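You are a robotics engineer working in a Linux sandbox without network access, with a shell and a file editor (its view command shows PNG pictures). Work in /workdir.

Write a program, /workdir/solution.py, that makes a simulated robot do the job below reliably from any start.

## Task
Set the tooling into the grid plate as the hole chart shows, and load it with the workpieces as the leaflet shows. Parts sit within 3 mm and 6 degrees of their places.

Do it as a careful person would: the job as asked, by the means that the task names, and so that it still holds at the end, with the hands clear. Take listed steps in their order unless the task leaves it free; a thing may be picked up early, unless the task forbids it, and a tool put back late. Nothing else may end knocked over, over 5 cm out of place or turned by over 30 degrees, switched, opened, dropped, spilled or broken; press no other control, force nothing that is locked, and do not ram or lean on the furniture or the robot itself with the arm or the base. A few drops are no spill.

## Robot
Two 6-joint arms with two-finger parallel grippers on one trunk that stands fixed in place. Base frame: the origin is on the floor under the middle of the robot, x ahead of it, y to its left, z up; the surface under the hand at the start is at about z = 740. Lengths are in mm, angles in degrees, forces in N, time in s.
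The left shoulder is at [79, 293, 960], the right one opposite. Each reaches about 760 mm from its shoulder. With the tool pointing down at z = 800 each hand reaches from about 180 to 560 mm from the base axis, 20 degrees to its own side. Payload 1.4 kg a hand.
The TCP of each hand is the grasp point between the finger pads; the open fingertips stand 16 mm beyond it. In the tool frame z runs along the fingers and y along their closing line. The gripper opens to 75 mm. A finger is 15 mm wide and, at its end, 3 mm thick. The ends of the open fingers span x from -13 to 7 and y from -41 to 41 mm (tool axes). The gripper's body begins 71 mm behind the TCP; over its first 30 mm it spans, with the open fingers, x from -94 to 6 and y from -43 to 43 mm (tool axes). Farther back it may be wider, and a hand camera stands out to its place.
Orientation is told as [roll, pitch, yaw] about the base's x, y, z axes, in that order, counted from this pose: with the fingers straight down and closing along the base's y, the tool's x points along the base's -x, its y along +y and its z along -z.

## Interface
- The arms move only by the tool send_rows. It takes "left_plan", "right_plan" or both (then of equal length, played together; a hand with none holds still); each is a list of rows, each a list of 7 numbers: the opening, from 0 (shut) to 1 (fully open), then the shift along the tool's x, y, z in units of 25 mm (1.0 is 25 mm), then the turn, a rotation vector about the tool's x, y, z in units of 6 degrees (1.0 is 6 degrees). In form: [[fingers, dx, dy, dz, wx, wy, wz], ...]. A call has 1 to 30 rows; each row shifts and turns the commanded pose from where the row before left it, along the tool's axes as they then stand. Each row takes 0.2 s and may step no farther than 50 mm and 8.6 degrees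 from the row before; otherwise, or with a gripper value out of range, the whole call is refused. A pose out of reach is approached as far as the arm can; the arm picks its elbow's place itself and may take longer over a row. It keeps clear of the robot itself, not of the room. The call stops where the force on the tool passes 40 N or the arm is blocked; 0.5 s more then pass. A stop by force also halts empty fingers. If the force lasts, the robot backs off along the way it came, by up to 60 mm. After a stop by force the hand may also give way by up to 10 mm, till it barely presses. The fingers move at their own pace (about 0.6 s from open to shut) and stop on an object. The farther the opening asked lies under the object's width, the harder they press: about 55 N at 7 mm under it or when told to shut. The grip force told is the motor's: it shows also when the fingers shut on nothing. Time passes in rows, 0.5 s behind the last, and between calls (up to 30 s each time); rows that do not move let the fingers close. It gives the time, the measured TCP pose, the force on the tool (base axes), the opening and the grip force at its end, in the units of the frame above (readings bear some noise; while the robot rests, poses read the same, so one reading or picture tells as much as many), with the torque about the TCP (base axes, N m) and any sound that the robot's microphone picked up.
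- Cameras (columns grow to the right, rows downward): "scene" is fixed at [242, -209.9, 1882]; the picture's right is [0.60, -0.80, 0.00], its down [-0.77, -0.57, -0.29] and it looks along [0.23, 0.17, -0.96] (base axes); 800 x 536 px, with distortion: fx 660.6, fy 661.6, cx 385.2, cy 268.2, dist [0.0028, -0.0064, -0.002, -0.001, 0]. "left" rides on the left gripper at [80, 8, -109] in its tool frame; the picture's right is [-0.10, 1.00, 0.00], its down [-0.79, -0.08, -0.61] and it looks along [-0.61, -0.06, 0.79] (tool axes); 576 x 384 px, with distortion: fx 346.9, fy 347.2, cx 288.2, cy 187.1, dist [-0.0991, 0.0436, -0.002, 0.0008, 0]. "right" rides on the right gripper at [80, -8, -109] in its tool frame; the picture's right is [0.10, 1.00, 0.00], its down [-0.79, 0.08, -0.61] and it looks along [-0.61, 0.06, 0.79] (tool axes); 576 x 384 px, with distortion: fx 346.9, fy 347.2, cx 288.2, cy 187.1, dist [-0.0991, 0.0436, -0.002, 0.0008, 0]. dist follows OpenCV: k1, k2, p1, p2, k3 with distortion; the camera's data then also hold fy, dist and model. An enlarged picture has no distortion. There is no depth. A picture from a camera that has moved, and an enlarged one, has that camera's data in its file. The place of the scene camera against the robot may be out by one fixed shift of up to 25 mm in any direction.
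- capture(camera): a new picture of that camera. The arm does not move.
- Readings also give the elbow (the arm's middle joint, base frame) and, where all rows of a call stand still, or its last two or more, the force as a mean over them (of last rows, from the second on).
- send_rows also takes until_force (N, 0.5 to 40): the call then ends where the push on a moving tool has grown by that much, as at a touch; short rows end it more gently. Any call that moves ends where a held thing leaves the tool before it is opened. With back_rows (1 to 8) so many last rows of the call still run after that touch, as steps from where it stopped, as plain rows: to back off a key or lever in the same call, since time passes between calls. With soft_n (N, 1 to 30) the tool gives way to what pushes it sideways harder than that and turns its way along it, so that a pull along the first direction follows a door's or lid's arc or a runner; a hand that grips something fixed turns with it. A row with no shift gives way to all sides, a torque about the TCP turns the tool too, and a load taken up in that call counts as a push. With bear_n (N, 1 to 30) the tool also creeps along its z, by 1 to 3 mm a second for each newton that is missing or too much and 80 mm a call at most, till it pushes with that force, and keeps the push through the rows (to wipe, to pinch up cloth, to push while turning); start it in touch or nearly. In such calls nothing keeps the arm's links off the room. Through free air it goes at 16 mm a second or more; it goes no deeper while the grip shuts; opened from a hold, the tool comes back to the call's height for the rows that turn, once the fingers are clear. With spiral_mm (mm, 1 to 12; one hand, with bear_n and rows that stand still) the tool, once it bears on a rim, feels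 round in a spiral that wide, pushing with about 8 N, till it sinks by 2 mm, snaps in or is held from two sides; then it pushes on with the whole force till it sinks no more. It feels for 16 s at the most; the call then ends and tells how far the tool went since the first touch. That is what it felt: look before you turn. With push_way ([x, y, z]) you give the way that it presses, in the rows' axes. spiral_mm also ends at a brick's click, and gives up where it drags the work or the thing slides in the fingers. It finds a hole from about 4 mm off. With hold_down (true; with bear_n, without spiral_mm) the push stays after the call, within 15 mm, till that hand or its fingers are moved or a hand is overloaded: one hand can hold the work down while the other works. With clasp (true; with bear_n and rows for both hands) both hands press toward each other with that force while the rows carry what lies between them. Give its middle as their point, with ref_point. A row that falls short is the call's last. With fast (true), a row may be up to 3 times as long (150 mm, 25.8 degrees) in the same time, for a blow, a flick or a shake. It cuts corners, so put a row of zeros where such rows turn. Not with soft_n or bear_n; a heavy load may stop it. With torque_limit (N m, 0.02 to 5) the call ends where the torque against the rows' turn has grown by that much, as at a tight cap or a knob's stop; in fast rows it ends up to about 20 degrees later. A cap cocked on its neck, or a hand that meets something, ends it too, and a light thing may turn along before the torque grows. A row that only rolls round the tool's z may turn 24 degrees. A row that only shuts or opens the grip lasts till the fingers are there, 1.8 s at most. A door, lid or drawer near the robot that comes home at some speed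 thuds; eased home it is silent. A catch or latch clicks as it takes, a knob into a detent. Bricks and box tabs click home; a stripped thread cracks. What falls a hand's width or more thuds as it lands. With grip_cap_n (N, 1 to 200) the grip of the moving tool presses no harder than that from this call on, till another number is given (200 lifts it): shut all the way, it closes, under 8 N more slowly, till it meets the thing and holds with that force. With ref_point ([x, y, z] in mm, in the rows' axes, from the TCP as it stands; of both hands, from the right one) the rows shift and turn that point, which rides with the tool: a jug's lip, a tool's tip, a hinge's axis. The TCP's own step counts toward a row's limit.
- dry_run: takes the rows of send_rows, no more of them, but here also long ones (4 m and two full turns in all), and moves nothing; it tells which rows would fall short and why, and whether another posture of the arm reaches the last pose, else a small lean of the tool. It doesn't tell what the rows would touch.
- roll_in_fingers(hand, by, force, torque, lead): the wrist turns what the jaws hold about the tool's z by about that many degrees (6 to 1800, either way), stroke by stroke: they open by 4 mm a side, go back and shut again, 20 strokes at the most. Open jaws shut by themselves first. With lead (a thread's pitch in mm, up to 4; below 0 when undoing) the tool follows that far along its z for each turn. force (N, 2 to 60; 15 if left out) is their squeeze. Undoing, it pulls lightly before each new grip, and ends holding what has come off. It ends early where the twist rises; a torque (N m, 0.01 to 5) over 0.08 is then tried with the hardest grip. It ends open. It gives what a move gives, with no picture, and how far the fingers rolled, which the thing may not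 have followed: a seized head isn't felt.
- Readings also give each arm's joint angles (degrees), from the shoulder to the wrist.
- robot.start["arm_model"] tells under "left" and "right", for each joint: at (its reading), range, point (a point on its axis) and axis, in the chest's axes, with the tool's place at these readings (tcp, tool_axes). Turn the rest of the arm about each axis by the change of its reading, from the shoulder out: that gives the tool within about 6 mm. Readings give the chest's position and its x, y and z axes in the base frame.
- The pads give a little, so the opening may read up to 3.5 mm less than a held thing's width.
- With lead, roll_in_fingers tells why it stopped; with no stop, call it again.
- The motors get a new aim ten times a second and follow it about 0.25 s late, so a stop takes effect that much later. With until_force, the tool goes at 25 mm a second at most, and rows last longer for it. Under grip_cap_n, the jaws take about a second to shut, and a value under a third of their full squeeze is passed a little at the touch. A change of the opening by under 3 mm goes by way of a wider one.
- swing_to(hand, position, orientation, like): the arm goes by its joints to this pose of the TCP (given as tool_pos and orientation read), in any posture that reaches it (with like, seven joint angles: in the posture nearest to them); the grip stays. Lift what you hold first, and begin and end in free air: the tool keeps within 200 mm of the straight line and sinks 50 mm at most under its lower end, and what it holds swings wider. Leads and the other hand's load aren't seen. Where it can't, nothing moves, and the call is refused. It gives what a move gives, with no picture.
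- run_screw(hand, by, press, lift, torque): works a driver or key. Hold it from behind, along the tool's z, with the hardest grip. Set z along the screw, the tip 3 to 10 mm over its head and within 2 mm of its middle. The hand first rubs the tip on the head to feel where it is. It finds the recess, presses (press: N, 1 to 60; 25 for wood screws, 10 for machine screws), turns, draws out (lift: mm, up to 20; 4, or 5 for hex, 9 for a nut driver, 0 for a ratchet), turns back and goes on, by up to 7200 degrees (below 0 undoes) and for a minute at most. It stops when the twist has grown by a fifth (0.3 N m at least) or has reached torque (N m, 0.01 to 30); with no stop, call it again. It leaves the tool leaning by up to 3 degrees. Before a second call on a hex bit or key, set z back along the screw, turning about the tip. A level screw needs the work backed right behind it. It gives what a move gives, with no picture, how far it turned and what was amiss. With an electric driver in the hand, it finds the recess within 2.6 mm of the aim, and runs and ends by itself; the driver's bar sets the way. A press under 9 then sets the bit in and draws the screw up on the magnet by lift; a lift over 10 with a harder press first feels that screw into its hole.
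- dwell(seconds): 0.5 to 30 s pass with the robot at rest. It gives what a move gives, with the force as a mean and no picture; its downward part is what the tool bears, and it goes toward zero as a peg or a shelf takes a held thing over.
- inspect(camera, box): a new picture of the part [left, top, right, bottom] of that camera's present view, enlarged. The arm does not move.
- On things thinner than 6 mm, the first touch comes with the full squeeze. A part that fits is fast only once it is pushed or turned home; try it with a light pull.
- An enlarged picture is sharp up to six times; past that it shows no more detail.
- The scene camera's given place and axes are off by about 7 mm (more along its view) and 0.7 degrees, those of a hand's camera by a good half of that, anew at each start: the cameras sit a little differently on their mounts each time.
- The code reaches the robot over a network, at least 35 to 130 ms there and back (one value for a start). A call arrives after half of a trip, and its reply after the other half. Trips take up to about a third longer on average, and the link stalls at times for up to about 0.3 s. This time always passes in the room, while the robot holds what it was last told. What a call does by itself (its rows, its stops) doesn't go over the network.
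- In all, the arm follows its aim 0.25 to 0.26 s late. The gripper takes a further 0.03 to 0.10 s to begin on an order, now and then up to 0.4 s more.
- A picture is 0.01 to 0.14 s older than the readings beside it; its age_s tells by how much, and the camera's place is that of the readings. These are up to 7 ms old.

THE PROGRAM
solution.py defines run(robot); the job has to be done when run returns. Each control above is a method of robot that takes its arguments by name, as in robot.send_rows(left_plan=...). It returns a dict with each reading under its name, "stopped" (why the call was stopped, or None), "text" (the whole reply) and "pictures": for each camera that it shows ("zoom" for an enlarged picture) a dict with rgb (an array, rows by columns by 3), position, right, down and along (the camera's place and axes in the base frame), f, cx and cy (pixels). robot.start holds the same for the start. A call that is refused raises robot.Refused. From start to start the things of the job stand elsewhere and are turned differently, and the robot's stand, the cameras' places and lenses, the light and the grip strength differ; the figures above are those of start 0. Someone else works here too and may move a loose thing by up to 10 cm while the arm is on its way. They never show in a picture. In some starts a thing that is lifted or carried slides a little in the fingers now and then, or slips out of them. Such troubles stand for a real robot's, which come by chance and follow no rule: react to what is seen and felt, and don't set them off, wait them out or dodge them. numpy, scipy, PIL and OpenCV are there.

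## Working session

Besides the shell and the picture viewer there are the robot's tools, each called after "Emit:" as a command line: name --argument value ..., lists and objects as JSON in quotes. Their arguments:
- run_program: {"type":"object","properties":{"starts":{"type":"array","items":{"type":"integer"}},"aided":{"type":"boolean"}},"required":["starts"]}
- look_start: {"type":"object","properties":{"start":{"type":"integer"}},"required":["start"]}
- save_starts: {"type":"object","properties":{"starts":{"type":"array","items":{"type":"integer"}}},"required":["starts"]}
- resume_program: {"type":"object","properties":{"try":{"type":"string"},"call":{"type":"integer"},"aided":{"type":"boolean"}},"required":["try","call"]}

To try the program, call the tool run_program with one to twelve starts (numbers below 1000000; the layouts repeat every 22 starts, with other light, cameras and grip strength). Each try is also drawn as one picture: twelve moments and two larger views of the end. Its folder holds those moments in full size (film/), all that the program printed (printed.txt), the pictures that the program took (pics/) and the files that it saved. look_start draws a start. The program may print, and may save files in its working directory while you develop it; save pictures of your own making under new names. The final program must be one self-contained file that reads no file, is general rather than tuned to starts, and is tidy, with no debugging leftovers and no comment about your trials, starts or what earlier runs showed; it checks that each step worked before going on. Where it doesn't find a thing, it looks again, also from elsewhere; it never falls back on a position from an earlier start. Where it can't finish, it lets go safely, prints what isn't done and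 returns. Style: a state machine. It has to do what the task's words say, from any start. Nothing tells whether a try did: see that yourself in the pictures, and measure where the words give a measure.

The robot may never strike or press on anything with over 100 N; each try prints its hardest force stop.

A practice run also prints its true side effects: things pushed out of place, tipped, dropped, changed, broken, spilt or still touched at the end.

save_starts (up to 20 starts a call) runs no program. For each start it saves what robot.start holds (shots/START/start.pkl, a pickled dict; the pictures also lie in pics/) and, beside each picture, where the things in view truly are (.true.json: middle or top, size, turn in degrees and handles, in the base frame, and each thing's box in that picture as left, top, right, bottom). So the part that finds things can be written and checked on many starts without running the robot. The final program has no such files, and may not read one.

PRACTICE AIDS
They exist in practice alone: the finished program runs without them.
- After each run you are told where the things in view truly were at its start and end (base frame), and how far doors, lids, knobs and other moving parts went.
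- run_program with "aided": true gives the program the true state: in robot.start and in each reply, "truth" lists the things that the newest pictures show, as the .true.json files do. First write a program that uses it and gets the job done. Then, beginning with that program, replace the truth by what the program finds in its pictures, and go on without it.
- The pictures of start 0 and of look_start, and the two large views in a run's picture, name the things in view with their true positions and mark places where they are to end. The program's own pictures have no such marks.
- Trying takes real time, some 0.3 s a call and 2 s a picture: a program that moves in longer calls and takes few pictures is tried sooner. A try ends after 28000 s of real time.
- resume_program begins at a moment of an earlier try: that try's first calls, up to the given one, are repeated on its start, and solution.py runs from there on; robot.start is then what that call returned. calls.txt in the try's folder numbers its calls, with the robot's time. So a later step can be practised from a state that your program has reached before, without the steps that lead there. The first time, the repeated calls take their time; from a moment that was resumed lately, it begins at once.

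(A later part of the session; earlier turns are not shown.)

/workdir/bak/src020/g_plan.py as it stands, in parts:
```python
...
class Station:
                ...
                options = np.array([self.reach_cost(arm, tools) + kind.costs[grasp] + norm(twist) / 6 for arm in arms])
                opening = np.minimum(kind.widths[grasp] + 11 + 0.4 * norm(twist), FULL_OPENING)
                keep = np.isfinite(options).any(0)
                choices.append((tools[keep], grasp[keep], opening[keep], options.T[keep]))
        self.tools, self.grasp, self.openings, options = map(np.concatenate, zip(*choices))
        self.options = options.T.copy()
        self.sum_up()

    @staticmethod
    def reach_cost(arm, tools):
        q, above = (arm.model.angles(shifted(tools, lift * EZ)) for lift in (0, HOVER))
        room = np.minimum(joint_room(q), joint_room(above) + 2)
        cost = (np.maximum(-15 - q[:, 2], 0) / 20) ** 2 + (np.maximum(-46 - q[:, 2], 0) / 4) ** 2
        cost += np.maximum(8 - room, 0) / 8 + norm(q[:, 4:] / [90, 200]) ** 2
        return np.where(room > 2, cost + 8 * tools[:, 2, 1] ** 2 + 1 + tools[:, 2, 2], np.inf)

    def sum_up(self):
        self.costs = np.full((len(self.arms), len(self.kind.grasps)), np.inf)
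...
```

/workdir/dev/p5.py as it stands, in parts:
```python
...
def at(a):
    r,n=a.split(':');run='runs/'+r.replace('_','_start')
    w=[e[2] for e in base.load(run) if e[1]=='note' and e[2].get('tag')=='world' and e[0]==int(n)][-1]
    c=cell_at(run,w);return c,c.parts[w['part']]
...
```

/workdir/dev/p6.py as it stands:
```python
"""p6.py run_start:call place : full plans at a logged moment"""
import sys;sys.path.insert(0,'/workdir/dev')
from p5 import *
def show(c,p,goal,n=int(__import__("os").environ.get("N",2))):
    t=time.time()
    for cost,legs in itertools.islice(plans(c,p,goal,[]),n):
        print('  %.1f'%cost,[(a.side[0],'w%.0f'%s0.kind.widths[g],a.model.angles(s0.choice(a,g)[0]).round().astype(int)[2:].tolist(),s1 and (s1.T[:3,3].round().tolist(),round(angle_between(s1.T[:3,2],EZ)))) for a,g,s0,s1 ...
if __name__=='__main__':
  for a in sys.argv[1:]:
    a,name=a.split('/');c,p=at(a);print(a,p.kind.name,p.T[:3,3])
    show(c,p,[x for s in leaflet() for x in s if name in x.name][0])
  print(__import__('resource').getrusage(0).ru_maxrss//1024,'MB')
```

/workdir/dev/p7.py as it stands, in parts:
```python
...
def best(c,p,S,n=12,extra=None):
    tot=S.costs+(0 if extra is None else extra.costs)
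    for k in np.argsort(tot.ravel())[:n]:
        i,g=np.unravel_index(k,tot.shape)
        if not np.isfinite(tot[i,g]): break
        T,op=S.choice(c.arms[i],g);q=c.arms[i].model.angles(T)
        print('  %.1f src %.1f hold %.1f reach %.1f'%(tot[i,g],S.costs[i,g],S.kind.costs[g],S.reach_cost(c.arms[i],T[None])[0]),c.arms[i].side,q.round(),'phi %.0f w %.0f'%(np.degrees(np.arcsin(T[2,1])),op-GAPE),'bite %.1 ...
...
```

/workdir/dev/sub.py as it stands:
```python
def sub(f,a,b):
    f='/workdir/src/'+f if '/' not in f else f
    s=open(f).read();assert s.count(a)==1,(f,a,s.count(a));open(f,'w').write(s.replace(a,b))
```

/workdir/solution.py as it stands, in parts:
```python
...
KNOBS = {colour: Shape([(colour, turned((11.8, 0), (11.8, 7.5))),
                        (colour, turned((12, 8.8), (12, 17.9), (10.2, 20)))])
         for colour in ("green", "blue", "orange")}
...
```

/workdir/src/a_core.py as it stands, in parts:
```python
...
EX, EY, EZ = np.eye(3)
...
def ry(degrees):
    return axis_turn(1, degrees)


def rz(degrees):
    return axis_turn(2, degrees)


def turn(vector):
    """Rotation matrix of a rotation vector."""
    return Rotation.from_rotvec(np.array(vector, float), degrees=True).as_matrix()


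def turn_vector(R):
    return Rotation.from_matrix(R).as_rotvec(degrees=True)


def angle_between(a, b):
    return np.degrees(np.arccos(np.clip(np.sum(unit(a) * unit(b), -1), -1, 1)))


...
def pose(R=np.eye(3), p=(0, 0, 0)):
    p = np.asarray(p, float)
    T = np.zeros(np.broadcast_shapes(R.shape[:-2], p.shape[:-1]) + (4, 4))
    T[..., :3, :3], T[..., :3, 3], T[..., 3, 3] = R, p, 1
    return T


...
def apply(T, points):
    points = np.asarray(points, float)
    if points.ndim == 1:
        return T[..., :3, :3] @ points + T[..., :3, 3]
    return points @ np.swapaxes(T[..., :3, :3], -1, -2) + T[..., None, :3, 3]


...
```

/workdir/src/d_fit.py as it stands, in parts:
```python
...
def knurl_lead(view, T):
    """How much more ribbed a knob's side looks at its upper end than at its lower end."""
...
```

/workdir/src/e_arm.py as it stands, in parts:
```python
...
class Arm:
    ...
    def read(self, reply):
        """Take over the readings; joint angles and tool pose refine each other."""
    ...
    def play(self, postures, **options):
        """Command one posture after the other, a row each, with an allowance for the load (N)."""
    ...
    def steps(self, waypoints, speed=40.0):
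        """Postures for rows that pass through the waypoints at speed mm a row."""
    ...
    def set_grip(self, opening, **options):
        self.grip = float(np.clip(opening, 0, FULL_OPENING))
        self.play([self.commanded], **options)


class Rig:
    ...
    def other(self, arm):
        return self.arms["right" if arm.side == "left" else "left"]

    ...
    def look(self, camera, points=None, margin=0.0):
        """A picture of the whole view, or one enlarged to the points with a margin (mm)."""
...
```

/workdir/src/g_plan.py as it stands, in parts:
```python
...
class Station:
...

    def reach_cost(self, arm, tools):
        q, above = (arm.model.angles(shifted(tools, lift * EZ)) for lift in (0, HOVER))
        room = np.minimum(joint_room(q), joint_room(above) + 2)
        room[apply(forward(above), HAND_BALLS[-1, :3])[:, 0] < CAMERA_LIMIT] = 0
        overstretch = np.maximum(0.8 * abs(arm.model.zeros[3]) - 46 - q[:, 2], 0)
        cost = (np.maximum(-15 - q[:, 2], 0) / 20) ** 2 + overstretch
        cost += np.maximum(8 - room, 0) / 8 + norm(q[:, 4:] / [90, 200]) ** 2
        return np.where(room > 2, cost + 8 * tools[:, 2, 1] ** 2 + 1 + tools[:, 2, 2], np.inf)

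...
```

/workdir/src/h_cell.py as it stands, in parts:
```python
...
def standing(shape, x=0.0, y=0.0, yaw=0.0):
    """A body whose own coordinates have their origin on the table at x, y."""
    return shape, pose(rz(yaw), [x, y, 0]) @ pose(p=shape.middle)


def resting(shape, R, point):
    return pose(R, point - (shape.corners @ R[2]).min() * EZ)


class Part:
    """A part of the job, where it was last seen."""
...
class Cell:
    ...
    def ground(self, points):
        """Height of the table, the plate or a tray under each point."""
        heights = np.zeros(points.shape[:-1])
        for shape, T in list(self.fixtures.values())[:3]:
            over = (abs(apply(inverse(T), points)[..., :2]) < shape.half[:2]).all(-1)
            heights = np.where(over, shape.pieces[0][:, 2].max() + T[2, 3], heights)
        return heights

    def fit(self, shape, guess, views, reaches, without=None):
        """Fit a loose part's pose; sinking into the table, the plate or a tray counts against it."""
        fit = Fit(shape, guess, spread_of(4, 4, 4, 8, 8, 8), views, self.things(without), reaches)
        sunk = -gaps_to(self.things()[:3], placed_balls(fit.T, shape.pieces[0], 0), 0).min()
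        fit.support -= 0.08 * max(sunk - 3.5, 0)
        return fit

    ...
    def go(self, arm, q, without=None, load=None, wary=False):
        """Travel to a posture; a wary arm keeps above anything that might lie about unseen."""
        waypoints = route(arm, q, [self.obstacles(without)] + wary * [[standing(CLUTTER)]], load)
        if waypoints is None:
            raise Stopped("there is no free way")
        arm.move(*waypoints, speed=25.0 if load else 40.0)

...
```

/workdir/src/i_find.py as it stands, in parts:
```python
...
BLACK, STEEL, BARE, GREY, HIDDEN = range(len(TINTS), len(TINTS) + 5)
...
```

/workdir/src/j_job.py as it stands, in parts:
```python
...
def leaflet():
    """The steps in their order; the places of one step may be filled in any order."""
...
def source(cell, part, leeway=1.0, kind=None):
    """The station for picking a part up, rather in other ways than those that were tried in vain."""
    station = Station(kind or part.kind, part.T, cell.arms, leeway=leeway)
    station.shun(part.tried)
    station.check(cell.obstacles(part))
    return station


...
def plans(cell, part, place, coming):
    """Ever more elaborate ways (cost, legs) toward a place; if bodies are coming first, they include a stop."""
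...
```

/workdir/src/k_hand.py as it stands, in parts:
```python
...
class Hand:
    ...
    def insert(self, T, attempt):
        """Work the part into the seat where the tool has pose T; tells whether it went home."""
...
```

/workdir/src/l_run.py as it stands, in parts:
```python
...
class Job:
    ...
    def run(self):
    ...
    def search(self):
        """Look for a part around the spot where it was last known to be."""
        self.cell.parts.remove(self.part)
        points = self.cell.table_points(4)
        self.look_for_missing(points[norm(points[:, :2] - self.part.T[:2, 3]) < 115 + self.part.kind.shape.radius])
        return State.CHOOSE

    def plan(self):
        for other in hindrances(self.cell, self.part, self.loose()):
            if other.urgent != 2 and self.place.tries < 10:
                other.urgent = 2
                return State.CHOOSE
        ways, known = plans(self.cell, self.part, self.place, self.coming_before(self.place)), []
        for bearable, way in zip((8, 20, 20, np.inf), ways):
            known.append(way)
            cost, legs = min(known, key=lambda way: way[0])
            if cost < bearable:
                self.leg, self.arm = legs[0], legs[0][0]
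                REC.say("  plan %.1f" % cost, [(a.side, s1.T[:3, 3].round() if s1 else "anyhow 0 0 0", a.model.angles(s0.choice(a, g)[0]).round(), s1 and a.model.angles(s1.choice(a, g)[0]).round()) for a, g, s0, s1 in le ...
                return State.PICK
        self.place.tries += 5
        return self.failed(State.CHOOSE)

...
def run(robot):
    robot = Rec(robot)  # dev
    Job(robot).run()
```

View /tmp/m.png

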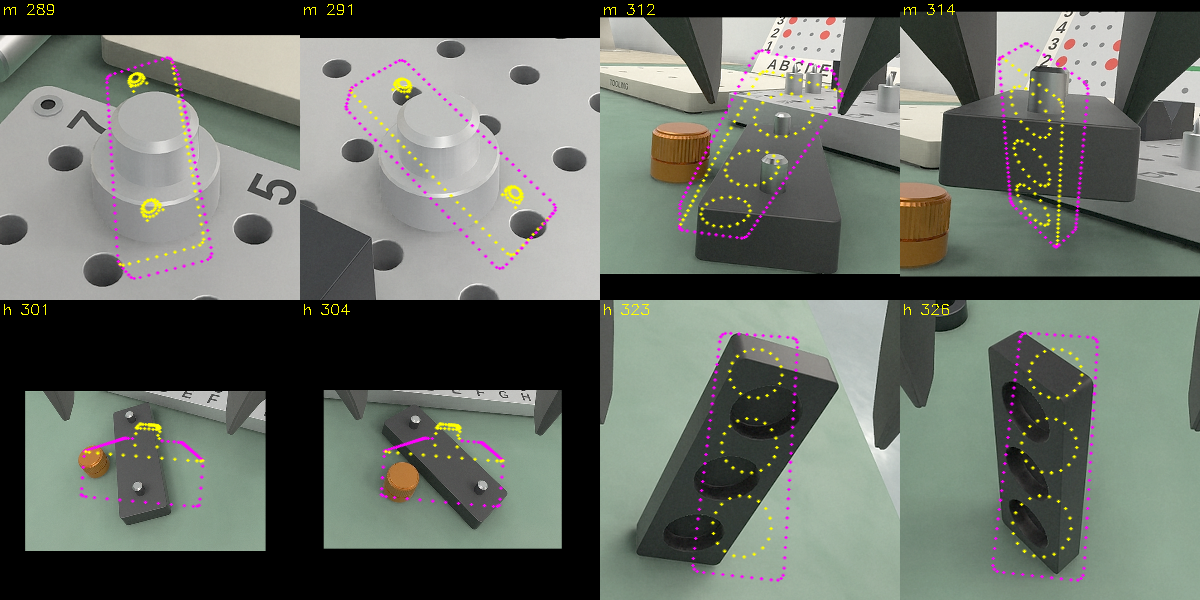

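```bash
cd /workdir && cat > dev/landed.py <<'E'
"""plans for each kind in each lean at some spots"""
import sys;sys.path.insert(0,'/workdir/dev')
from p5 import *
c,_=at(sys.argv[1]);rng=np.random.default_rng(int(sys.argv[2]));steps=leaflet()
for i,step in enumerate(steps):
    goal=step[-1];k=goal.kind
    for lean in k.leans:
        if not 0<angle_between(lean[2],EZ)<181: continue
        out=[]
        for spot in ((-150,20),(-10,-60),(-20,260)):
            if spot[1]==-60 and i>3: spot=(15,10)
            T=resting(k.shape,rz(rng.uniform(0,360))@lean,[*spot,c.ground(np.array([*spot,0.]))])
            p=Part(k,T,.7);c.parts=[Part(x.kind,x.T,.7) for s in steps[:i] for x in s]+[p]
            for cost,legs in itertools.islice(plans(c,p,goal,[]),2):
                if cost<8: break
            out.append('%.1f/%d'%(cost,len(legs))+('' if legs else '(src %.1f %.1f)'%(source(c,p).costs.min(),source(c,p,3.5).costs.min())))
        print(k.name,turn_vector(lean).round(),*out,flush=True)
E
export OMP_NUM_THREADS=1; timeout 560 python dev/landed.py 034_290:486 0 > /tmp/l0.txt & n=$(grep -m1 "^PLAN" runs/034_start294/log.txt | cut -d' ' -f3); timeout 560 python dev/landed.py 034_294:$n 1 > /tmp/l1.txt; wait; paste /tmp/l0.txt <(cut -d']' -f2 /tmp/l1.txt)
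```

```text
vee block [90.  0.  0.] 6.7/1 14.8/2 15.7/2	 14.4/2 14.0/2 22.6/3
vee block [45.  0.  0.] 5.8/1 5.7/1 7.1/1	 7.6/1 15.5/2 10.7/1
vee block [180.   0.   0.] 17.6/2 16.2/2 18.1/2	 24.3/3 23.8/3 24.2/3
vee block [ 0. 90.  0.] 2.2/1 5.8/2 6.1/2	 5.5/2 4.4/1 5.9/2
stud [ 0. 90.  0.] 9.8/2 10.0/2 4.9/1	 3.6/1 9.3/1 8.6/1
stud [ 0. 45.  0.] 0.6/1 1.0/1 0.9/1	 0.9/1 1.5/1 5.5/1
mandrel [ 0. 40.  0.] 2.1/1 1.9/1 3.6/1	 2.1/1 2.8/1 5.9/1
```

```bash
cd /workdir && sed -i 's/^    goal=step\[-1\];k=goal.kind/    goal=step[-1];k=goal.kind\n    if str(i) not in sys.argv[3]: continue/' dev/landed.py; export OMP_NUM_THREADS=1 OPENBLAS_NUM_THREADS=1; timeout 570 python dev/landed.py 034_290:486 0 2 > /tmp/l0.txt & timeout 570 python dev/landed.py 034_290:486 1 34567 > /tmp/l1.txt; wait; cat /tmp/l0.txt /tmp/l1.txt
```

```text
mandrel [ 0. 40.  0.] 1.9/1 2.3/1 3.6/1
mandrel [  0. 115.   0.] 7.8/2 8.4/2 15.1/2
mandrel [ 0. 80.  0.] 2.4/1 2.7/1 2.5/1
knob nest [ 0. 90.  0.] 25.6/2 26.4/2 29.1/2
knob nest [ 0. 32.  0.] 6.6/1 6.5/1 7.6/1
knob nest [90.  0.  0.] 1.4/1 12.5/2 8.9/2
knob nest [  0. 180.   0.] 16.2/2 16.3/2 16.3/2
shaft [ 0. 90.  0.] 1.4/1 5.0/1 3.6/1
shaft [ 0. 80.  0.] 1.2/1 1.7/1 2.8/1
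nameplate [12.  0.  0.] 0.4/1 2.5/1 2.2/1
nameplate [ 0. 25.  0.] inf/0(src inf 12.1) inf/0(src inf 12.7) inf/0(src inf 20.6)
brass ring [ 0. 30.  0.] 0.3/1 4.1/1 0.8/1
brass ring [ 0. 60.  0.] 0.6/1 3.4/1 3.1/1
brass ring [ 0. 90.  0.] 5.1/1 6.7/2 1.6/1
orange knob [ 0. 90.  0.] 2.6/1 inf/0(src inf 5.1) 6.5/2
orange knob [ 0. 40.  0.] 1.8/1 4.7/1 3.6/1
orange knob [  0. 140.   0.] 7.3/2 17.2/3 8.6/2
orange knob [  0. 180.   0.] 9.1/2 inf/0(src inf 5.7) 8.9/2
```

```bash
cd /workdir && cat > /tmp/a.py <<'E'
import sys;sys.path.insert(0,'/workdir/dev')
from p6 import *
c,_=at('034_290:486');steps=leaflet();i=int(sys.argv[1]);goal=steps[i][-1];k=goal.kind
T=resting(k.shape,rz(50)@ry(int(sys.argv[2])),[-150,20,0]);p=Part(k,T,.7);c.parts=[Part(x.kind,x.T,.7) for s in steps[:i] for x in s]+[p]
import cProfile,pstats
cProfile.run('show(c,p,goal,4)','/tmp/prof%d'%i)
if i==2: pstats.Stats('/tmp/prof2').sort_stats('cumtime').print_stats(12)
E
export OMP_NUM_THREADS=1 OPENBLAS_NUM_THREADS=1; timeout 570 python /tmp/a.py 3 90 > /tmp/l0.txt & timeout 570 python /tmp/a.py 2 180 > /tmp/l1.txt; wait; cat /tmp/l0.txt /tmp/l1.txt | cut -c1-250
```

```text
  inf [] 0s
  26.3 [('r', 'w14', [-4, -34, 25, -53], ([-255.0, -375.0, 55.0], 90)), ('r', 'w38', [-7, -17, -18, 26], ([-50.0, -62.0, 24.0], 0))] 21s
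  27.3 [('l', 'w14', [-19, -53, 1, 10], None)] 21s
  26.7 [('l', 'w14', [-13, -62, 2, 10], None)] 30s
  inf [] 1s
  18.1 [('r', 'w30', [-14, -27, -22, 46], ([-255.0, 25.0, 16.0], 115)), ('r', 'w30', [-13, -15, -10, 14], ([-66.0, -100.0, 37.0], 40)), ('r', 'w30', [-17, -33, 0, -8], ([25.0, -25.0, 29.0], 0))] 193s
  19.1 [('r', 'w30', [-4, -41, -1, 4], None)] 194s
  22.2 [('r', 'w30', [6, -51, -1, -5], None)] 206s
Thu Dec 24 06:23:09 2026    /tmp/prof2

         1941400 function calls (1941392 primitive calls) in 205.763 seconds

   Ordered by: cumulative time
   List reduced from 251 to 12 due to restriction <12>

   ncalls  tottime  percall  cumtime  percall filename:lineno(function)
        1    0.000    0.000  205.763  205.763 {built-in method builtins.exec}
        1    0.001    0.001  205.763  205.763 <string>:1(<module>)
        1    0.004    0.004  205.762  205.762 /workdir/dev/p6.py:4(show)
        5    0.002    0.000  205.755   41.151 /workdir/src/j_job.py:135(plans)
        2    6.581    3.290  107.762   53.881 /workdir/src/g_plan.py:209(cheapest_legs)
      210    0.302    0.001  100.393    0.478 /workdir/src/g_plan.py:183(check)
      619    1.194    0.002   84.639    0.137 /workdir/src/g_plan.py:150(__init__)
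     1238    0.866    0.001   79.391    0.064 /workdir/src/g_plan.py:169(reach_cost)
     2208   11.467    0.005   70.747    0.032 /workdir/src/f_space.py:44(gaps_to)
     3214    1.861    0.001   64.099    0.020 /workdir/src/a_core.py:231(angles)
      477    0.012    0.000   63.548    0.133 /workdir/src/j_job.py:60(stations_on_mat)
     3714    0.049    0.000   62.610    0.017 /workdir/src/g_plan.py:170(<genexpr>)
```

```bash
cd /workdir; grep -n '.\{121,\}' src/*.py | grep -v '# dev$'; sed -n 1,40p src/a_core.py; sed -n 1,59p src/h_cell.py
```

```text
src/g_plan.py:115:         + [((0, -slant / 25, 20.5), rx(slant) @ EY, 18, 1) for slant in (-28, -18, 18, 28)] + [((0, 0, 16.5), EZ, 33, 3)],
src/i_find.py:84:            score = sum(np.sign(depth) * pick(white, (apply(poses, (foot + depth * inward)[::2]) - points[0, 0])[..., :2] / step,
src/i_find.py:164:        worth[[STEEL, BARE, GREY, HIDDEN, colour]] = (0, -0.18, -0.03, 0, 1) if colour == STEEL else (0.2, -1, -0.7, 0, 1)
src/j_job.py:103:        tools = (best[:, None] @ pose(turn(random.normal(0, 3.5, (120, 3))), random.normal(0, 2, (120, 3)))).reshape(-1, 4, 4)
src/l_run.py:73:        fit = max(fits, key=lambda fit: fit.support + (0.02 * fit.T[2, 2] + sum(5 * knurl_lead(view, fit.T) for view in views)
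"""Set the tooling into the grid plate and load it with the workpieces.

All geometry is kept in the plate's frame: the origin is on the table under the
middle of the plate, x runs along the rising row numbers, y toward column A and
z up.  Lengths are in mm and angles in degrees.  The plate's holes calibrate the
arms and cameras; parts are found by fitting their outlines to several pictures.
"""
import collections
import copy
import enum
import functools
import itertools

import cv2
import numpy as np
from scipy.spatial import ConvexHull, cKDTree
from scipy.spatial.transform import Rotation

cv2.setNumThreads(1)

# ---------------------------------------------------------------- rigid motions

EX, EY, EZ = np.eye(3)


def unit(v):
    v = np.asarray(v, float)
    return v / np.maximum(np.linalg.norm(v, axis=-1, keepdims=True), 1e-12)


def norm(v):
    return np.linalg.norm(v, axis=-1)


def axis_turn(axis, degrees):
    angle = np.radians(degrees)
    i, j = (axis + 1) % 3, (axis + 2) % 3
    R = np.zeros(np.shape(angle) + (3, 3))
    R[..., axis, axis] = 1
    R[..., i, i] = R[..., j, j] = np.cos(angle)
from g_plan import *  # dev
# ---------------------------------------------------- the table and looking at it

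CLUTTER = Shape([("black", slab(3000, 3000, 0, 55))], spacing=500)
TRUNK = Shape([("black", slab(160, 160, 0, 700))], spacing=100)


def standing(shape, x=0.0, y=0.0, yaw=0.0):
    """A body whose own coordinates have their origin on the table at x, y."""
    return shape, pose(rz(yaw), [x, y, 0]) @ pose(p=shape.middle)


def resting(shape, R, point):
    return pose(R, point - (shape.corners @ R[2]).min() * EZ)


class Part:
    """A part of the job, where it was last seen."""

    def __init__(self, kind, T, support):
        self.kind, self.T, self.support = kind, T, support
        self.failures, self.urgent, self.tried = 0, None, []

    @property
    def body(self):
        return self.kind.shape, self.T


class Cell:
    """What is known of the table, and the arms' travel and looks over it."""

    def __init__(self, robot):
        self.rig, self.random = Rig(robot), np.random.default_rng(0)
        self.arms = list(self.rig.arms.values())
        self.fixtures, self.parts, self.greys, self.tints = {}, [], {}, {}
        self.mat = slab(880, 1360, 0, 0)

    @property
    def trunk(self):
        left, right = (arm.model.base[:3, 3] * [1, 1, 0] for arm in self.arms)
        return pose(rz(heading(left - right) - 90), (left + right) / 2) @ pose(p=-self.arms[0].origin * EX)

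    def things(self, without=None):
        return list(self.fixtures.values()) + [part.body for part in self.parts if part is not without]

    def ground(self, points):
        """Height of the table, the plate or a tray under each point."""
        heights = np.zeros(points.shape[:-1])
        for shape, T in list(self.fixtures.values())[:3]:
            over = (abs(apply(inverse(T), points)[..., :2]) < shape.half[:2]).all(-1)
            heights = np.where(over, shape.pieces[0][:, 2].max() + T[2, 3], heights)
        return heights

    def fit(self, shape, guess, views, reaches, without=None):
        """Fit a loose part's pose; sinking into the table, the plate or a tray counts against it."""
        fit = Fit(shape, guess, spread_of(4, 4, 4, 8, 8, 8), views, self.things(without), reaches)
        sunk = -gaps_to(self.things()[:3], placed_balls(fit.T, shape.pieces[0], 0), 0).min()
        fit.support -= 0.08 * max(sunk - 3.5, 0)
        return fit
```

```bash
cd /workdir && cat src/i_find.py; python -m pyflakes --version; python -m pycodestyle --version; python -m vulture --version
```

```text
from h_cell import *  # dev
# ---------------------------------------------------------------- finding things

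# A tint is (log red/green, log blue/green), counted from the plate's grey.
TINTS = {"red": (1.1, -0.1), "orange": (0.52, -0.92), "brass": (0.12, -0.72), "blue": (-0.5, 0.6),
         "green": (-0.88, -0.54)}
COLOURS = [*TINTS, "black", "steel"]
BLACK, STEEL, BARE, GREY, HIDDEN = range(len(TINTS), len(TINTS) + 5)


def cover(view, size, pieces, scale=0.5, origin=(0, 0), grow=0):
    """A mask of where convex pieces show in a scaled picture that begins at origin."""
    mask = np.zeros(size, np.uint8)
    for points in pieces:
        pixels = (view.project(points[view.depth(points) > 15]) - origin) * scale
        if len(pixels) > 2:
            cv2.fillConvexPoly(mask, cv2.convexHull(pixels.round().astype(np.int32)), 1)
    return widened(mask, grow)


def widened(mask, pixels):
    disc = cv2.getStructuringElement(cv2.MORPH_ELLIPSE, (2 * abs(pixels) + 1,) * 2)
    return (cv2.dilate if pixels > 0 else cv2.erode)(mask.astype(np.uint8), disc) > 0


def opened(mask, pixels):
    return widened(widened(mask, -pixels), pixels)


def pieces_of(*bodies):
    return [apply(T, points) for shape, T in bodies for points in shape.pieces]


def pick(image, pixels, outside):
    """The image's values at the nearest pixels."""
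    x, y = np.moveaxis(pixels.round().astype(int), -1, 0)
    inside = (x >= 0) & (y >= 0) & (x < image.shape[1]) & (y < image.shape[0])
    return np.where(inside, image[y * inside, x * inside], outside)


class Finder:
    """Sorts the pixels of some views by colour and explains them with shapes."""

    def __init__(self, cell, views):
        self.cell, self.views, self.labels = cell, views, {}
        self.trace = []  # dev

    def tint_and_light(self, view, colours=None):
        colours = cv2.pyrDown(view.rgb) if colours is None else colours
        colours = (colours.astype(np.float32) + 3) / (self.cell.greys[view.camera] + 3)
        return np.log(colours[..., ::2] / colours[..., 1:2]), colours.max(-1)

    def tints_at(self, points):
        """The tint of each point in each view; not a number where the view doesn't show it."""
        tints = []
        for view in self.views:
            pixels = view.project(points)
            tint = self.tint_and_light(view, view.sample(pixels, 2))[0]
            hand = cover(view, view.size[::-1] // 2, pieces_of(*view.own_hand), grow=6)
            tints.append(np.where(pick(hand, pixels / 2, True)[..., None], np.nan, tint).astype(np.float16))
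        return np.array(tints)

    def find_fixtures(self):
        """Learn the tints and the extent of the mat, and where the trays and cards stand."""
        cell, step = self.cell, 5
        x, y = np.meshgrid(np.arange(-460, 300, step), np.arange(-760, 760, step))
        points = np.stack([x, y, 0 * x], -1)
        tints = self.tints_at(points)
        cell.tints = {name: np.nanmedian(tints[:, area].reshape(-1, 2).astype(float), 0) for name, area in (
            ("mat", (abs(x + 190) < 60) & (abs(y) < 500)), ("tray", (abs(x) < 60) & (abs(abs(y) - 272) < 70)))}
        seen = np.isfinite(tints[..., 0]).sum(0) + 1e-3
        mat = sum(norm(tint - cell.tints["mat"]) < 0.06 for tint in tints) / seen
        beyond = np.append(y[(mat > 0.7).sum(1) < 8, 0], [-760, 760])
        front = x[0, np.argmax((mat > 0.7).sum(0) > 30)]
        cell.mat = np.column_stack(grid(np.linspace(front + 15, 300, 30), np.linspace(
            beyond[beyond < 0].max() + 20, beyond[beyond > 0].min() - 20, 60), 0))
        white = sum(norm(tint - cell.tints["tray"]) < 0.1 for tint in tints) / seen - mat
        for name, (shape, T) in list(cell.fixtures.items())[1:]:
            foot = shape.edges[shape.edges[:, 2] + shape.middle[2] < 0.5, :3] + shape.middle
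            inward = EX if shape is CARD else -unit(foot)
            dx, dy, yaw = grid(*((range(-30, 130, 4), range(-80, 81, 8), range(-16, 17)) if shape is CARD
                                 else (range(-48, 49, 4), range(-48, 49, 4), range(-10, 11, 2))))
            poses = pose(rz(yaw), apply(T, -shape.middle) + np.column_stack([dx, dy, 0 * dx]))
            score = sum(np.sign(depth) * pick(white, (apply(poses, (foot + depth * inward)[::2]) - points[0, 0])[..., :2] / step,
                                              0).sum(1) for depth in (-14, -5, 5, 14))
            T = poses[np.argmax(score)] @ pose(p=shape.middle)
            fit = Fit(shape, T, spread_of(8, 8, 0.01, 0.01, 0.01, 2), self.views, reaches=(12, 6, 3))
            cell.fixtures[name] = shape, fit.T

    def label(self, view):
        """What each pixel of the halved picture shows."""
        cell, (tint, light) = self.cell, self.tint_and_light(view)

        def shows(pieces, grow=0):
            return cover(view, light.shape, pieces, grow=grow)

        plate, tool_tray, work_tray, *others = pieces_of(*cell.fixtures.values())
        top = shows([piece[piece[:, 2] > 10] for piece in (tool_tray, work_tray)], -2)
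        field = shows([slab(165, 215, PLATE_TOP, PLATE_TOP)]) & ~shows(HOLES[:, None] + circle(5.5, 0, count=8), 1)
        holes = shows(HOLES[:, None] + circle(3, 0, count=8))
        on_plate, mat = shows([plate], 2), ~shows([plate, tool_tray, work_tray], 2)
        shine = np.minimum(light / np.where(mat, 0.72, 1.05), 1.1).astype(np.float32)
        light = light / cv2.morphologyEx(shine, cv2.MORPH_CLOSE, np.ones((int(45 * view.f / view.eye[2]) | 1,) * 2))
        off_mat = norm(tint - cell.tints["mat"]) > np.maximum(0.6 * norm(tint), 0.09)
        off_tray = cv2.blur(tint - cell.tints["tray"], (3, 3)) @ unit(-cell.tints["tray"]) > 0.04
        glint = light - cv2.medianBlur((light * 100).astype(np.uint8), 31) / 100
        off_plate = field & opened((glint > 0.11) | (glint < -0.15), 1) | widened(opened(holes & (glint > -0.12), 1), 2)
        black = (light < 0.24) | (light < 0.54) & np.where(top, off_tray, off_mat)
        black = np.where(on_plate, opened(black, int(2.4 * view.f / view.eye[2] + 1)), opened(black, 1))
        steel = mat & off_mat | top & off_tray | off_plate
        labels = np.select([black, steel, mat | top | field], [BLACK, STEEL, BARE], GREY)
        gaps = norm(tint[..., None, :] - np.array([*TINTS.values(), 1.6 * cell.tints["mat"], (0.05, -0.1)], np.float32))
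        labels = np.where((gaps.argmin(-1) < len(TINTS)) & (light > 0.2), gaps.argmin(-1), labels)
        beside_cards = [card + aside * EY for card in others[2:] for aside in (-20, 20)]
        foreign = shows(others + beside_cards + pieces_of(*view.own_hand), 2) | mat & ~shows([cell.mat])
        foreign |= shows([apply(T, shape.edges[:, :3]) for shape, T in cell.robot_bodies()], 4)
        self.labels[view] = np.where(foreign & (labels >= BLACK) | shows(others[2:]), HIDDEN, labels).astype(np.uint8)

    def explain(self, body):
        for view, labels in self.labels.items():
            labels[cover(view, labels.shape, pieces_of(body), grow=2)] = HIDDEN

    def warm_points(self, points, colours):
        """For each colour, the points where most of the views show it."""
        seen = np.array([pick(labels, view.project(points) / 2, np.uint8(HIDDEN))
                         for view, labels in self.labels.items()])
        voters = {colour: (seen < (GREY if colour == STEEL else HIDDEN)).sum(0) for colour in colours}
        return [points[2 * (seen == colour).sum(0) > np.maximum(voters[colour], 2)] for colour in colours]

    def best_views(self, point, most=6):
        """The views that show the point best, from different sides."""
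        views, around = list(self.labels), point + np.vstack([circle(8, 0, count=8), circle(30, 0, count=8)])
        sights = np.array([view.eye - point for view in views])
        worth = np.array([(pick(self.labels[view], view.project(around) / 2, HIDDEN) != HIDDEN).mean() ** 2 * view.f
                          for view in views]) / norm(sights)
        chosen = []
        while len(chosen) < most and worth.max() > 0.05:
            chosen.append(views[worth.argmax()])
            worth *= np.minimum(angle_between(sights, sights[worth.argmax()]) / 30, 1)
        return chosen

    def guesses(self, kind, votes, point):
        """For each way that a kind may lean, the pose near point that gets most votes, with these."""
        reach = kind.shape.radius + 4
        patches = [Patch(view, image, point, reach, 20) for view, image in votes.items()]
        steps = np.linspace(-0.8, 0.8, 27) * reach
        places = np.column_stack(grid(point[0] + steps, point[1] + steps, np.arange(1, 52, 2.5)))
        places = places[places[:, 2] > self.cell.ground(places)]
        spots = [patch.spots(places) for patch in patches]
        ground = self.cell.ground(places)
        for lean in kind.leans:
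            bottom = places[:, 2] + (kind.shape.corners @ lean[2]).min()
            afloat = np.where(bottom > -3, 0.5 * bottom + 4 * np.minimum(abs(bottom), abs(bottom - ground)), np.inf)
            span = 1 if kind.round and abs(lean[2, 2]) > 0.999 else 360
            options = []
            for R in rz(np.arange(0, span, 12 if kind.shape.radius > 35 else 30)) @ lean:
                score = np.mean([patch.scores(kind.shape, R)[spot] for patch, spot in zip(patches, spots)], 0) - afloat
                options.append((score.max(), kind, pose(R, places[score.argmax()])))
            yield max(options, key=lambda option: option[0])

    def match(self, kinds, colour, point, views):
        """The kind and the fit that best explain a colour around a point, and their votes."""
        cell, worth = self.cell, np.full(HIDDEN + 1, -0.2, np.float32)
        worth[[STEEL, BARE, GREY, HIDDEN, colour]] = (0, -0.18, -0.03, 0, 1) if colour == STEEL else (0.2, -1, -0.7, 0, 1)
        votes = {view: worth[self.labels[view]] for view in views}
        for view, image in votes.items():
            before = point + unit((view.eye - point) * [1, 1, 0]) * 25
            if cell.ground(before) > cell.ground(point):
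                screen = min(pieces_of(*cell.fixtures.values())[:3], key=lambda piece: norm(piece.mean(0) - before))
                image[cover(view, image.shape, [screen]) & (image < 0)] = 0
        guesses = [guess for kind in kinds for guess in self.guesses(kind, votes, point)]
        patches = [Patch(view, image, point, 60, 50) for view, image in votes.items()]
        top, results = max(score for score, _, _ in guesses), []
        guesses = [(kind, T) for score, kind, T in guesses if score > top - 0.3 * abs(top) - 60]
        for attempt in range(16):
            for kind, T in guesses:
                guess = (shifted(T, cell.random.normal(0, 3.5 * min(attempt, 1), 3)) if attempt < 6
                         else cell.scattered(kind, T[:3, 3]))
                fit = cell.fit(kind.shape, guess, views, (9, 5, 2.5, 1.2)[1 - attempt % 2:])
                results.append((kind, fit, np.mean([patch.score(kind.shape, fit.T) for patch in patches])))
            if max(fit.support for _, fit, _ in results) > SURE + 0.05:
                break
        top = max(score for _, _, score in results)
        self.last = results  # dev
        return max(results, key=lambda result: result[1].support + 0.4 * result[2] / (abs(top) + 150))

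    def find(self, kinds, points):
        """Parts of the given kinds above the given points of the table, the surest first."""
        for view in self.views:
            self.label(view)
        for part in self.cell.parts:
            self.explain(part.body)
        found, colours = [], sorted({COLOURS.index(kind.shape.colour) for kind in kinds})
        space = np.vstack([points + z * EZ for z in range(7, 50, 9)])
        space = space[(space[:, 2] > self.cell.ground(space) - 1.5) & ~self.cell.behind_card(space)]
        for colour, warm in zip(colours, self.warm_points(space, colours)):
            alike = [kind for kind in kinds if kind.shape.colour == COLOURS[colour]]
            for _ in range(10 + 2 * len(alike)):
                warm = self.warm_points(warm, [colour])[0]
                near = max(cKDTree(warm).query_ball_point(warm, 16), key=len, default=[])
                if not alike or len(near) < (5 if colour == STEEL else 30):
                    break
                point = warm[near].mean(0)
                warm = warm[norm(warm - point) > 9]
                views = self.best_views(point)
                if len(views) < 2:
                    continue
                kind, fit, score = self.match(list(dict.fromkeys(alike)), colour, point, views)
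                self.trace.append((point, len(near), score, kind, fit, self.last))  # dev
                likely = fit.support > (0.3 if score > (20 if colour == STEEL else 150) else SURE + 0.1)
                if likely and not self.cell.behind_card(fit.T[:3, 3]):
                    found.append(Part(kind, fit.T, fit.support))
                    self.explain((kind.shape, fit.T))
                    if fit.support > SURE:
                        alike.remove(kind)
        return sorted(found, key=lambda part: -part.support)


class Patch:
    """A view's votes in a square around a point, scaled so that reach mm are half pixels."""

    def __init__(self, view, votes, point, reach, half):
        self.view, self.point, self.half, self.area = view, point, half, (reach / half) ** 2
        self.scale, self.middle = view.depth(point) / view.f * half / reach, view.project(point)
        warp = np.column_stack([2 * self.scale * np.eye(2), 2 * half - self.middle * self.scale])
        self.votes = cv2.warpAffine(votes, warp, (4 * half + 1,) * 2) * self.area

    def mask(self, shape, T, half):
        return cover(self.view, (2 * half + 1,) * 2, pieces_of((shape, T)), self.scale,
                     self.middle - half / self.scale)

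    def score(self, shape, T):
        return self.votes[self.mask(shape, T, 2 * self.half)].sum()

    def scores(self, shape, R):
        """The score of a turned shape for each of its shifts across the patch."""
        mask = self.mask(shape, pose(R, self.point), self.half)
        return cv2.matchTemplate(self.votes.astype(np.float32), mask.astype(np.float32), cv2.TM_CCORR).ravel()

    def spots(self, places):
        """Which of these scores belong to the given places."""
        shifts = ((self.view.project(places) - self.middle) * self.scale).round().astype(int)
        return (np.clip(shifts, -self.half, self.half) + self.half) @ [1, 2 * self.half + 1]
python3.13: No module named pyflakes
python3.13: No module named pycodestyle
python3.13: No module named vulture
```

```bash
cd /workdir && cat > /tmp/e.py <<'E'
import sys;sys.path.insert(0,'/workdir/dev')
from sub import sub
sub('g_plan.py','''for slant in (-28, -18, 18, 28)] + [((0, 0, 16.5), EZ, 33, 3)],''','''for slant in (-28, -18, 18, 28)]
         + [((0, 0, 16.5), EZ, 33, 3)],''')
sub('i_find.py','''            score = sum(np.sign(depth) * pick(white, (apply(poses, (foot + depth * inward)[::2]) - points[0, 0])[..., :2] / step,
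                                              0).sum(1) for depth in (-14, -5, 5, 14))
''','''            score = 0
            for depth in (-14, -5, 5, 14):
                outline = apply(poses, (foot + depth * inward)[::2]) - points[0, 0]
                score += np.sign(depth) * pick(white, outline[..., :2] / step, 0).sum(1)
''')
sub('i_find.py','''        worth[[STEEL, BARE, GREY, HIDDEN, colour]] = (0, -0.18, -0.03, 0, 1) if colour == STEEL else (0.2, -1, -0.7, 0, 1)
''','''        worth[[STEEL, BARE, GREY]] = (0, -0.18, -0.03) if colour == STEEL else (0.2, -1, -0.7)
        worth[[HIDDEN, colour]] = 0, 1
''')
sub('j_job.py','''        tools = (best[:, None] @ pose(turn(random.normal(0, 3.5, (120, 3))), random.normal(0, 2, (120, 3)))).reshape(-1, 4, 4)
''','''        changes = pose(turn(random.normal(0, 3.5, (120, 3))), random.normal(0, 2, (120, 3)))
        tools = (best[:, None] @ changes).reshape(-1, 4, 4)
''')
sub('l_run.py','''        fit = max(fits, key=lambda fit: fit.support + (0.02 * fit.T[2, 2] + sum(5 * knurl_lead(view, fit.T) for view in views)
                                                       if shape in KNOBS.values() else 0))
''','''        fit = max(fits, key=lambda fit: fit.support + (knurl_support(views, fit.T) if shape in KNOBS.values() else 0))
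''')
open('/workdir/src/d_fit.py','a').write('''

def knurl_support(views, T):
    """What speaks for a knob's pose against its reverse, whose outline is almost the same."""
    return 0.02 * T[2, 2] + 5 * sum(knurl_lead(view, T) for view in views)
''')
sub('h_cell.py','''    """A part of the job, where it was last seen."""
''','''    """A part of the job, where it was last seen.

    An urgent part is fetched before its turn; one that is HINDERING goes before all others.
    """

    HINDERING = 2
''')
sub('l_run.py','''            if other.urgent != 2 and self.place.tries < 10:
                other.urgent = 2
''','''            if other.urgent != Part.HINDERING and self.place.tries < 10:
                other.urgent = Part.HINDERING
''')
for name,doc in dict(find_plate='Clear the view and find the plate.',calibrate="Learn each arm's errors from pictures of the plate.",
  survey='Look over the whole table for the parts.',examine='Measure the chosen part from close by.',
  plan='Find the cheapest way for the part; only its first leg is carried out before the next look.',
  pick='Grip the part where it is still seen, and lift it.',put='Work the part into its seat or set it down, and let go.',
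  finish='Put down what is still held and take the hands clear.').items():
    sub('l_run.py','    def %s(self):\n'%name,'    def %s(self):\n        """%s"""\n'%(name,doc))
sub('a_core.py','''arms and cameras; parts are found by fitting their outlines to several pictures.
''','''arms and cameras; parts are found by fitting their outlines to several pictures.

The state machine Job, at the end of the file, takes each part of the leaflet through
CHOOSE, EXAMINE, PLAN, PICK, CARRY, PUT and VERIFY.  A part that has moved or slipped
leads to RECOVER and SEARCH, and FINAL_CHECK looks at the whole plate once more.
''')
E
python /tmp/e.py; FINAL=1 dev/build.sh src/*.py; cat > dev/lint.py <<'E'
import ast,re,collections,builtins
s=open('/workdir/solution.py').read();t=ast.parse(s)
loads=collections.Counter();stores={}
for n in ast.walk(t):
    if isinstance(n,(ast.Name,ast.Attribute)):
        k=getattr(n,'id',None) or n.attr
        if isinstance(n.ctx,ast.Load): loads[k]+=1
        else: stores.setdefault(k,n.lineno)
    elif isinstance(n,(ast.FunctionDef,ast.ClassDef)): stores.setdefault(n.name,n.lineno)
    elif isinstance(n,ast.alias): stores.setdefault(n.asname or n.name,n.lineno)
print('never used',[(k,l) for k,l in stores.items() if not loads[k]])
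kws=collections.Counter(k.arg for n in ast.walk(t) if isinstance(n,ast.Call) for k in n.keywords)
for f in ast.walk(t):
    if isinstance(f,ast.FunctionDef):
        L={n.id for n in ast.walk(f) if isinstance(n,ast.Name) and isinstance(n.ctx,ast.Load)}
        S={n.id for n in ast.walk(f) if isinstance(n,ast.Name) and isinstance(n.ctx,ast.Store)}|{a.arg for a in f.args.args}
        if S-L-{'_'}: print('unused local',f.name,S-L-{'_'})
        calls=[n for n in ast.walk(t) if isinstance(n,ast.Call) and (getattr(n.func,'id',None) or getattr(n.func,'attr',None))==f.name]
        args=[a.arg for a in f.args.args if a.arg!='self']
        for i,a in list(enumerate(args))[len(args)-len(f.args.defaults):]:
            if calls and not any(len(c.args)>i or a in [k.arg for k in c.keywords] or any(isinstance(x,ast.Starred) for x in c.args) for c in calls): print('default only',f.name,a)
print('long',[i+1 for i,l in enumerate(s.split('\n')) if len(l)>120],'dev',re.findall(r'.*(?:REC|# dev|open\(|pickle).*',s),len(s.split('\n')))
print([l for l in s.split('\n') if re.search(r'#',l) and not l.startswith('# ---')])
E
python dev/lint.py; grep -n "options" src/e_arm.py; grep -n "set_grip(\|\.play(" src/*.py | grep "="
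```

```text
never used [('__init__', 218), ('choose', 2214), ('examine', 2245), ('search', 2260), ('plan', 2267), ('carry', 2299), ('put', 2311), ('verify', 2328), ('recover', 2336), ('final_check', 2357), ('finish', 2371), ('_', 480)]
unused local dark_spots {'count'}
default only cheapest_legs most
default only standing yaw
default only outline most
unused local reach_cost {'self'}
default only best_views most
long [] dev ['leads to RECOVER and SEARCH, and FINAL_CHECK looks at the whole plate once more.', '                           "VERIFY RECOVER FINAL_CHECK FINISH DONE")', '    A move that is stopped or refused, or a search without any candidate, leads to RECOVER.', '                state = State.RECOVER if self.stops < 60 else State.FINISH if self.stops < 64 else State.DONE', '            return State.RECOVER', '            return State.RECOVER'] 2384
["# An arm's frame lies on its first axis at shoulder height.  Its six angles are", '# zero with the upper arm upright, the forearm ahead and the fingers down.', '    # Expected size of each error: base pose, joint zeros, sag, camera mount.', '# Where on the pads (tool frame) a part may be pinched, and in what steps (degrees) the hand is turned about that.', "# How far ahead of the arms' axes a hand camera has to stay to pass the robot's platform.", "# A tint is (log red/green, log blue/green), counted from the plate's grey.", "# By a kind's last word: its weight (N), how deep it sinks into its seat, how far it", "# leans to catch the seat's rim and how far from the seat it first touches down.", '# A known body, how far off it may appear, the support that shows it, and what to enlarge with which margin.']
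62:    def play(self, postures, **options):
71:            reply = self.rig.call("send_rows", **{f"{self.side}_plan": rows[first:first + 30]}, **options)
101:    def set_grip(self, opening, **options):
103:        self.play([self.commanded], **options)
```

```bash
cd /workdir && grep -n "count" src/c_view.py; cat > /tmp/e.py <<'E'
import sys;sys.path.insert(0,'/workdir/dev')
from sub import sub
sub('e_arm.py','def play(self, postures, **options)','def play(self, postures)')
sub('e_arm.py','30]}, **options)','30]})')
sub('e_arm.py','def set_grip(self, opening, **options)','def set_grip(self, opening)')
sub('e_arm.py','self.play([self.commanded], **options)','self.play([self.commanded])')
sub('h_cell.py','def standing(shape, x=0.0, y=0.0, yaw=0.0)','def standing(shape, x=0.0, y=0.0)')
sub('h_cell.py','pose(rz(yaw), [x, y, 0]) @ pose(p=shape.middle)','pose(p=shape.middle + [x, y, 0])')
sub('g_plan.py','    def reach_cost(self, arm, tools):','    @staticmethod\n    def reach_cost(arm, tools):')
sub('c_view.py','    count, ','    _, ')
E
python /tmp/e.py; FINAL=1 dev/build.sh src/*.py; python dev/lint.py | head -3; dev/build.sh src/*.py dev/rec.py; cp -r src bak/src037; python dev/p6.py "034_290:437/knob nest" | head -3
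```

```text
55:    count, labels, boxes, _ = cv2.connectedComponentsWithStats((light < 0.66).astype(np.uint8))
never used [('__init__', 218), ('choose', 2215), ('examine', 2246), ('search', 2261), ('plan', 2268), ('carry', 2300), ('put', 2312), ('verify', 2329), ('recover', 2337), ('final_check', 2358), ('finish', 2372), ('_', 480)]
default only cheapest_legs most
default only outline most
034_290:437 knob nest [-224.9  162.6   12.2]
  0.2 [('r', 'w38', [-11, -43, 0, -8], ([-50.0, -62.0, 24.0], 0))] 0s
  0.2 [('r', 'w38', [-11, -43, 0, -8], ([-50.0, -62.0, 24.0], 0))] 9s
```

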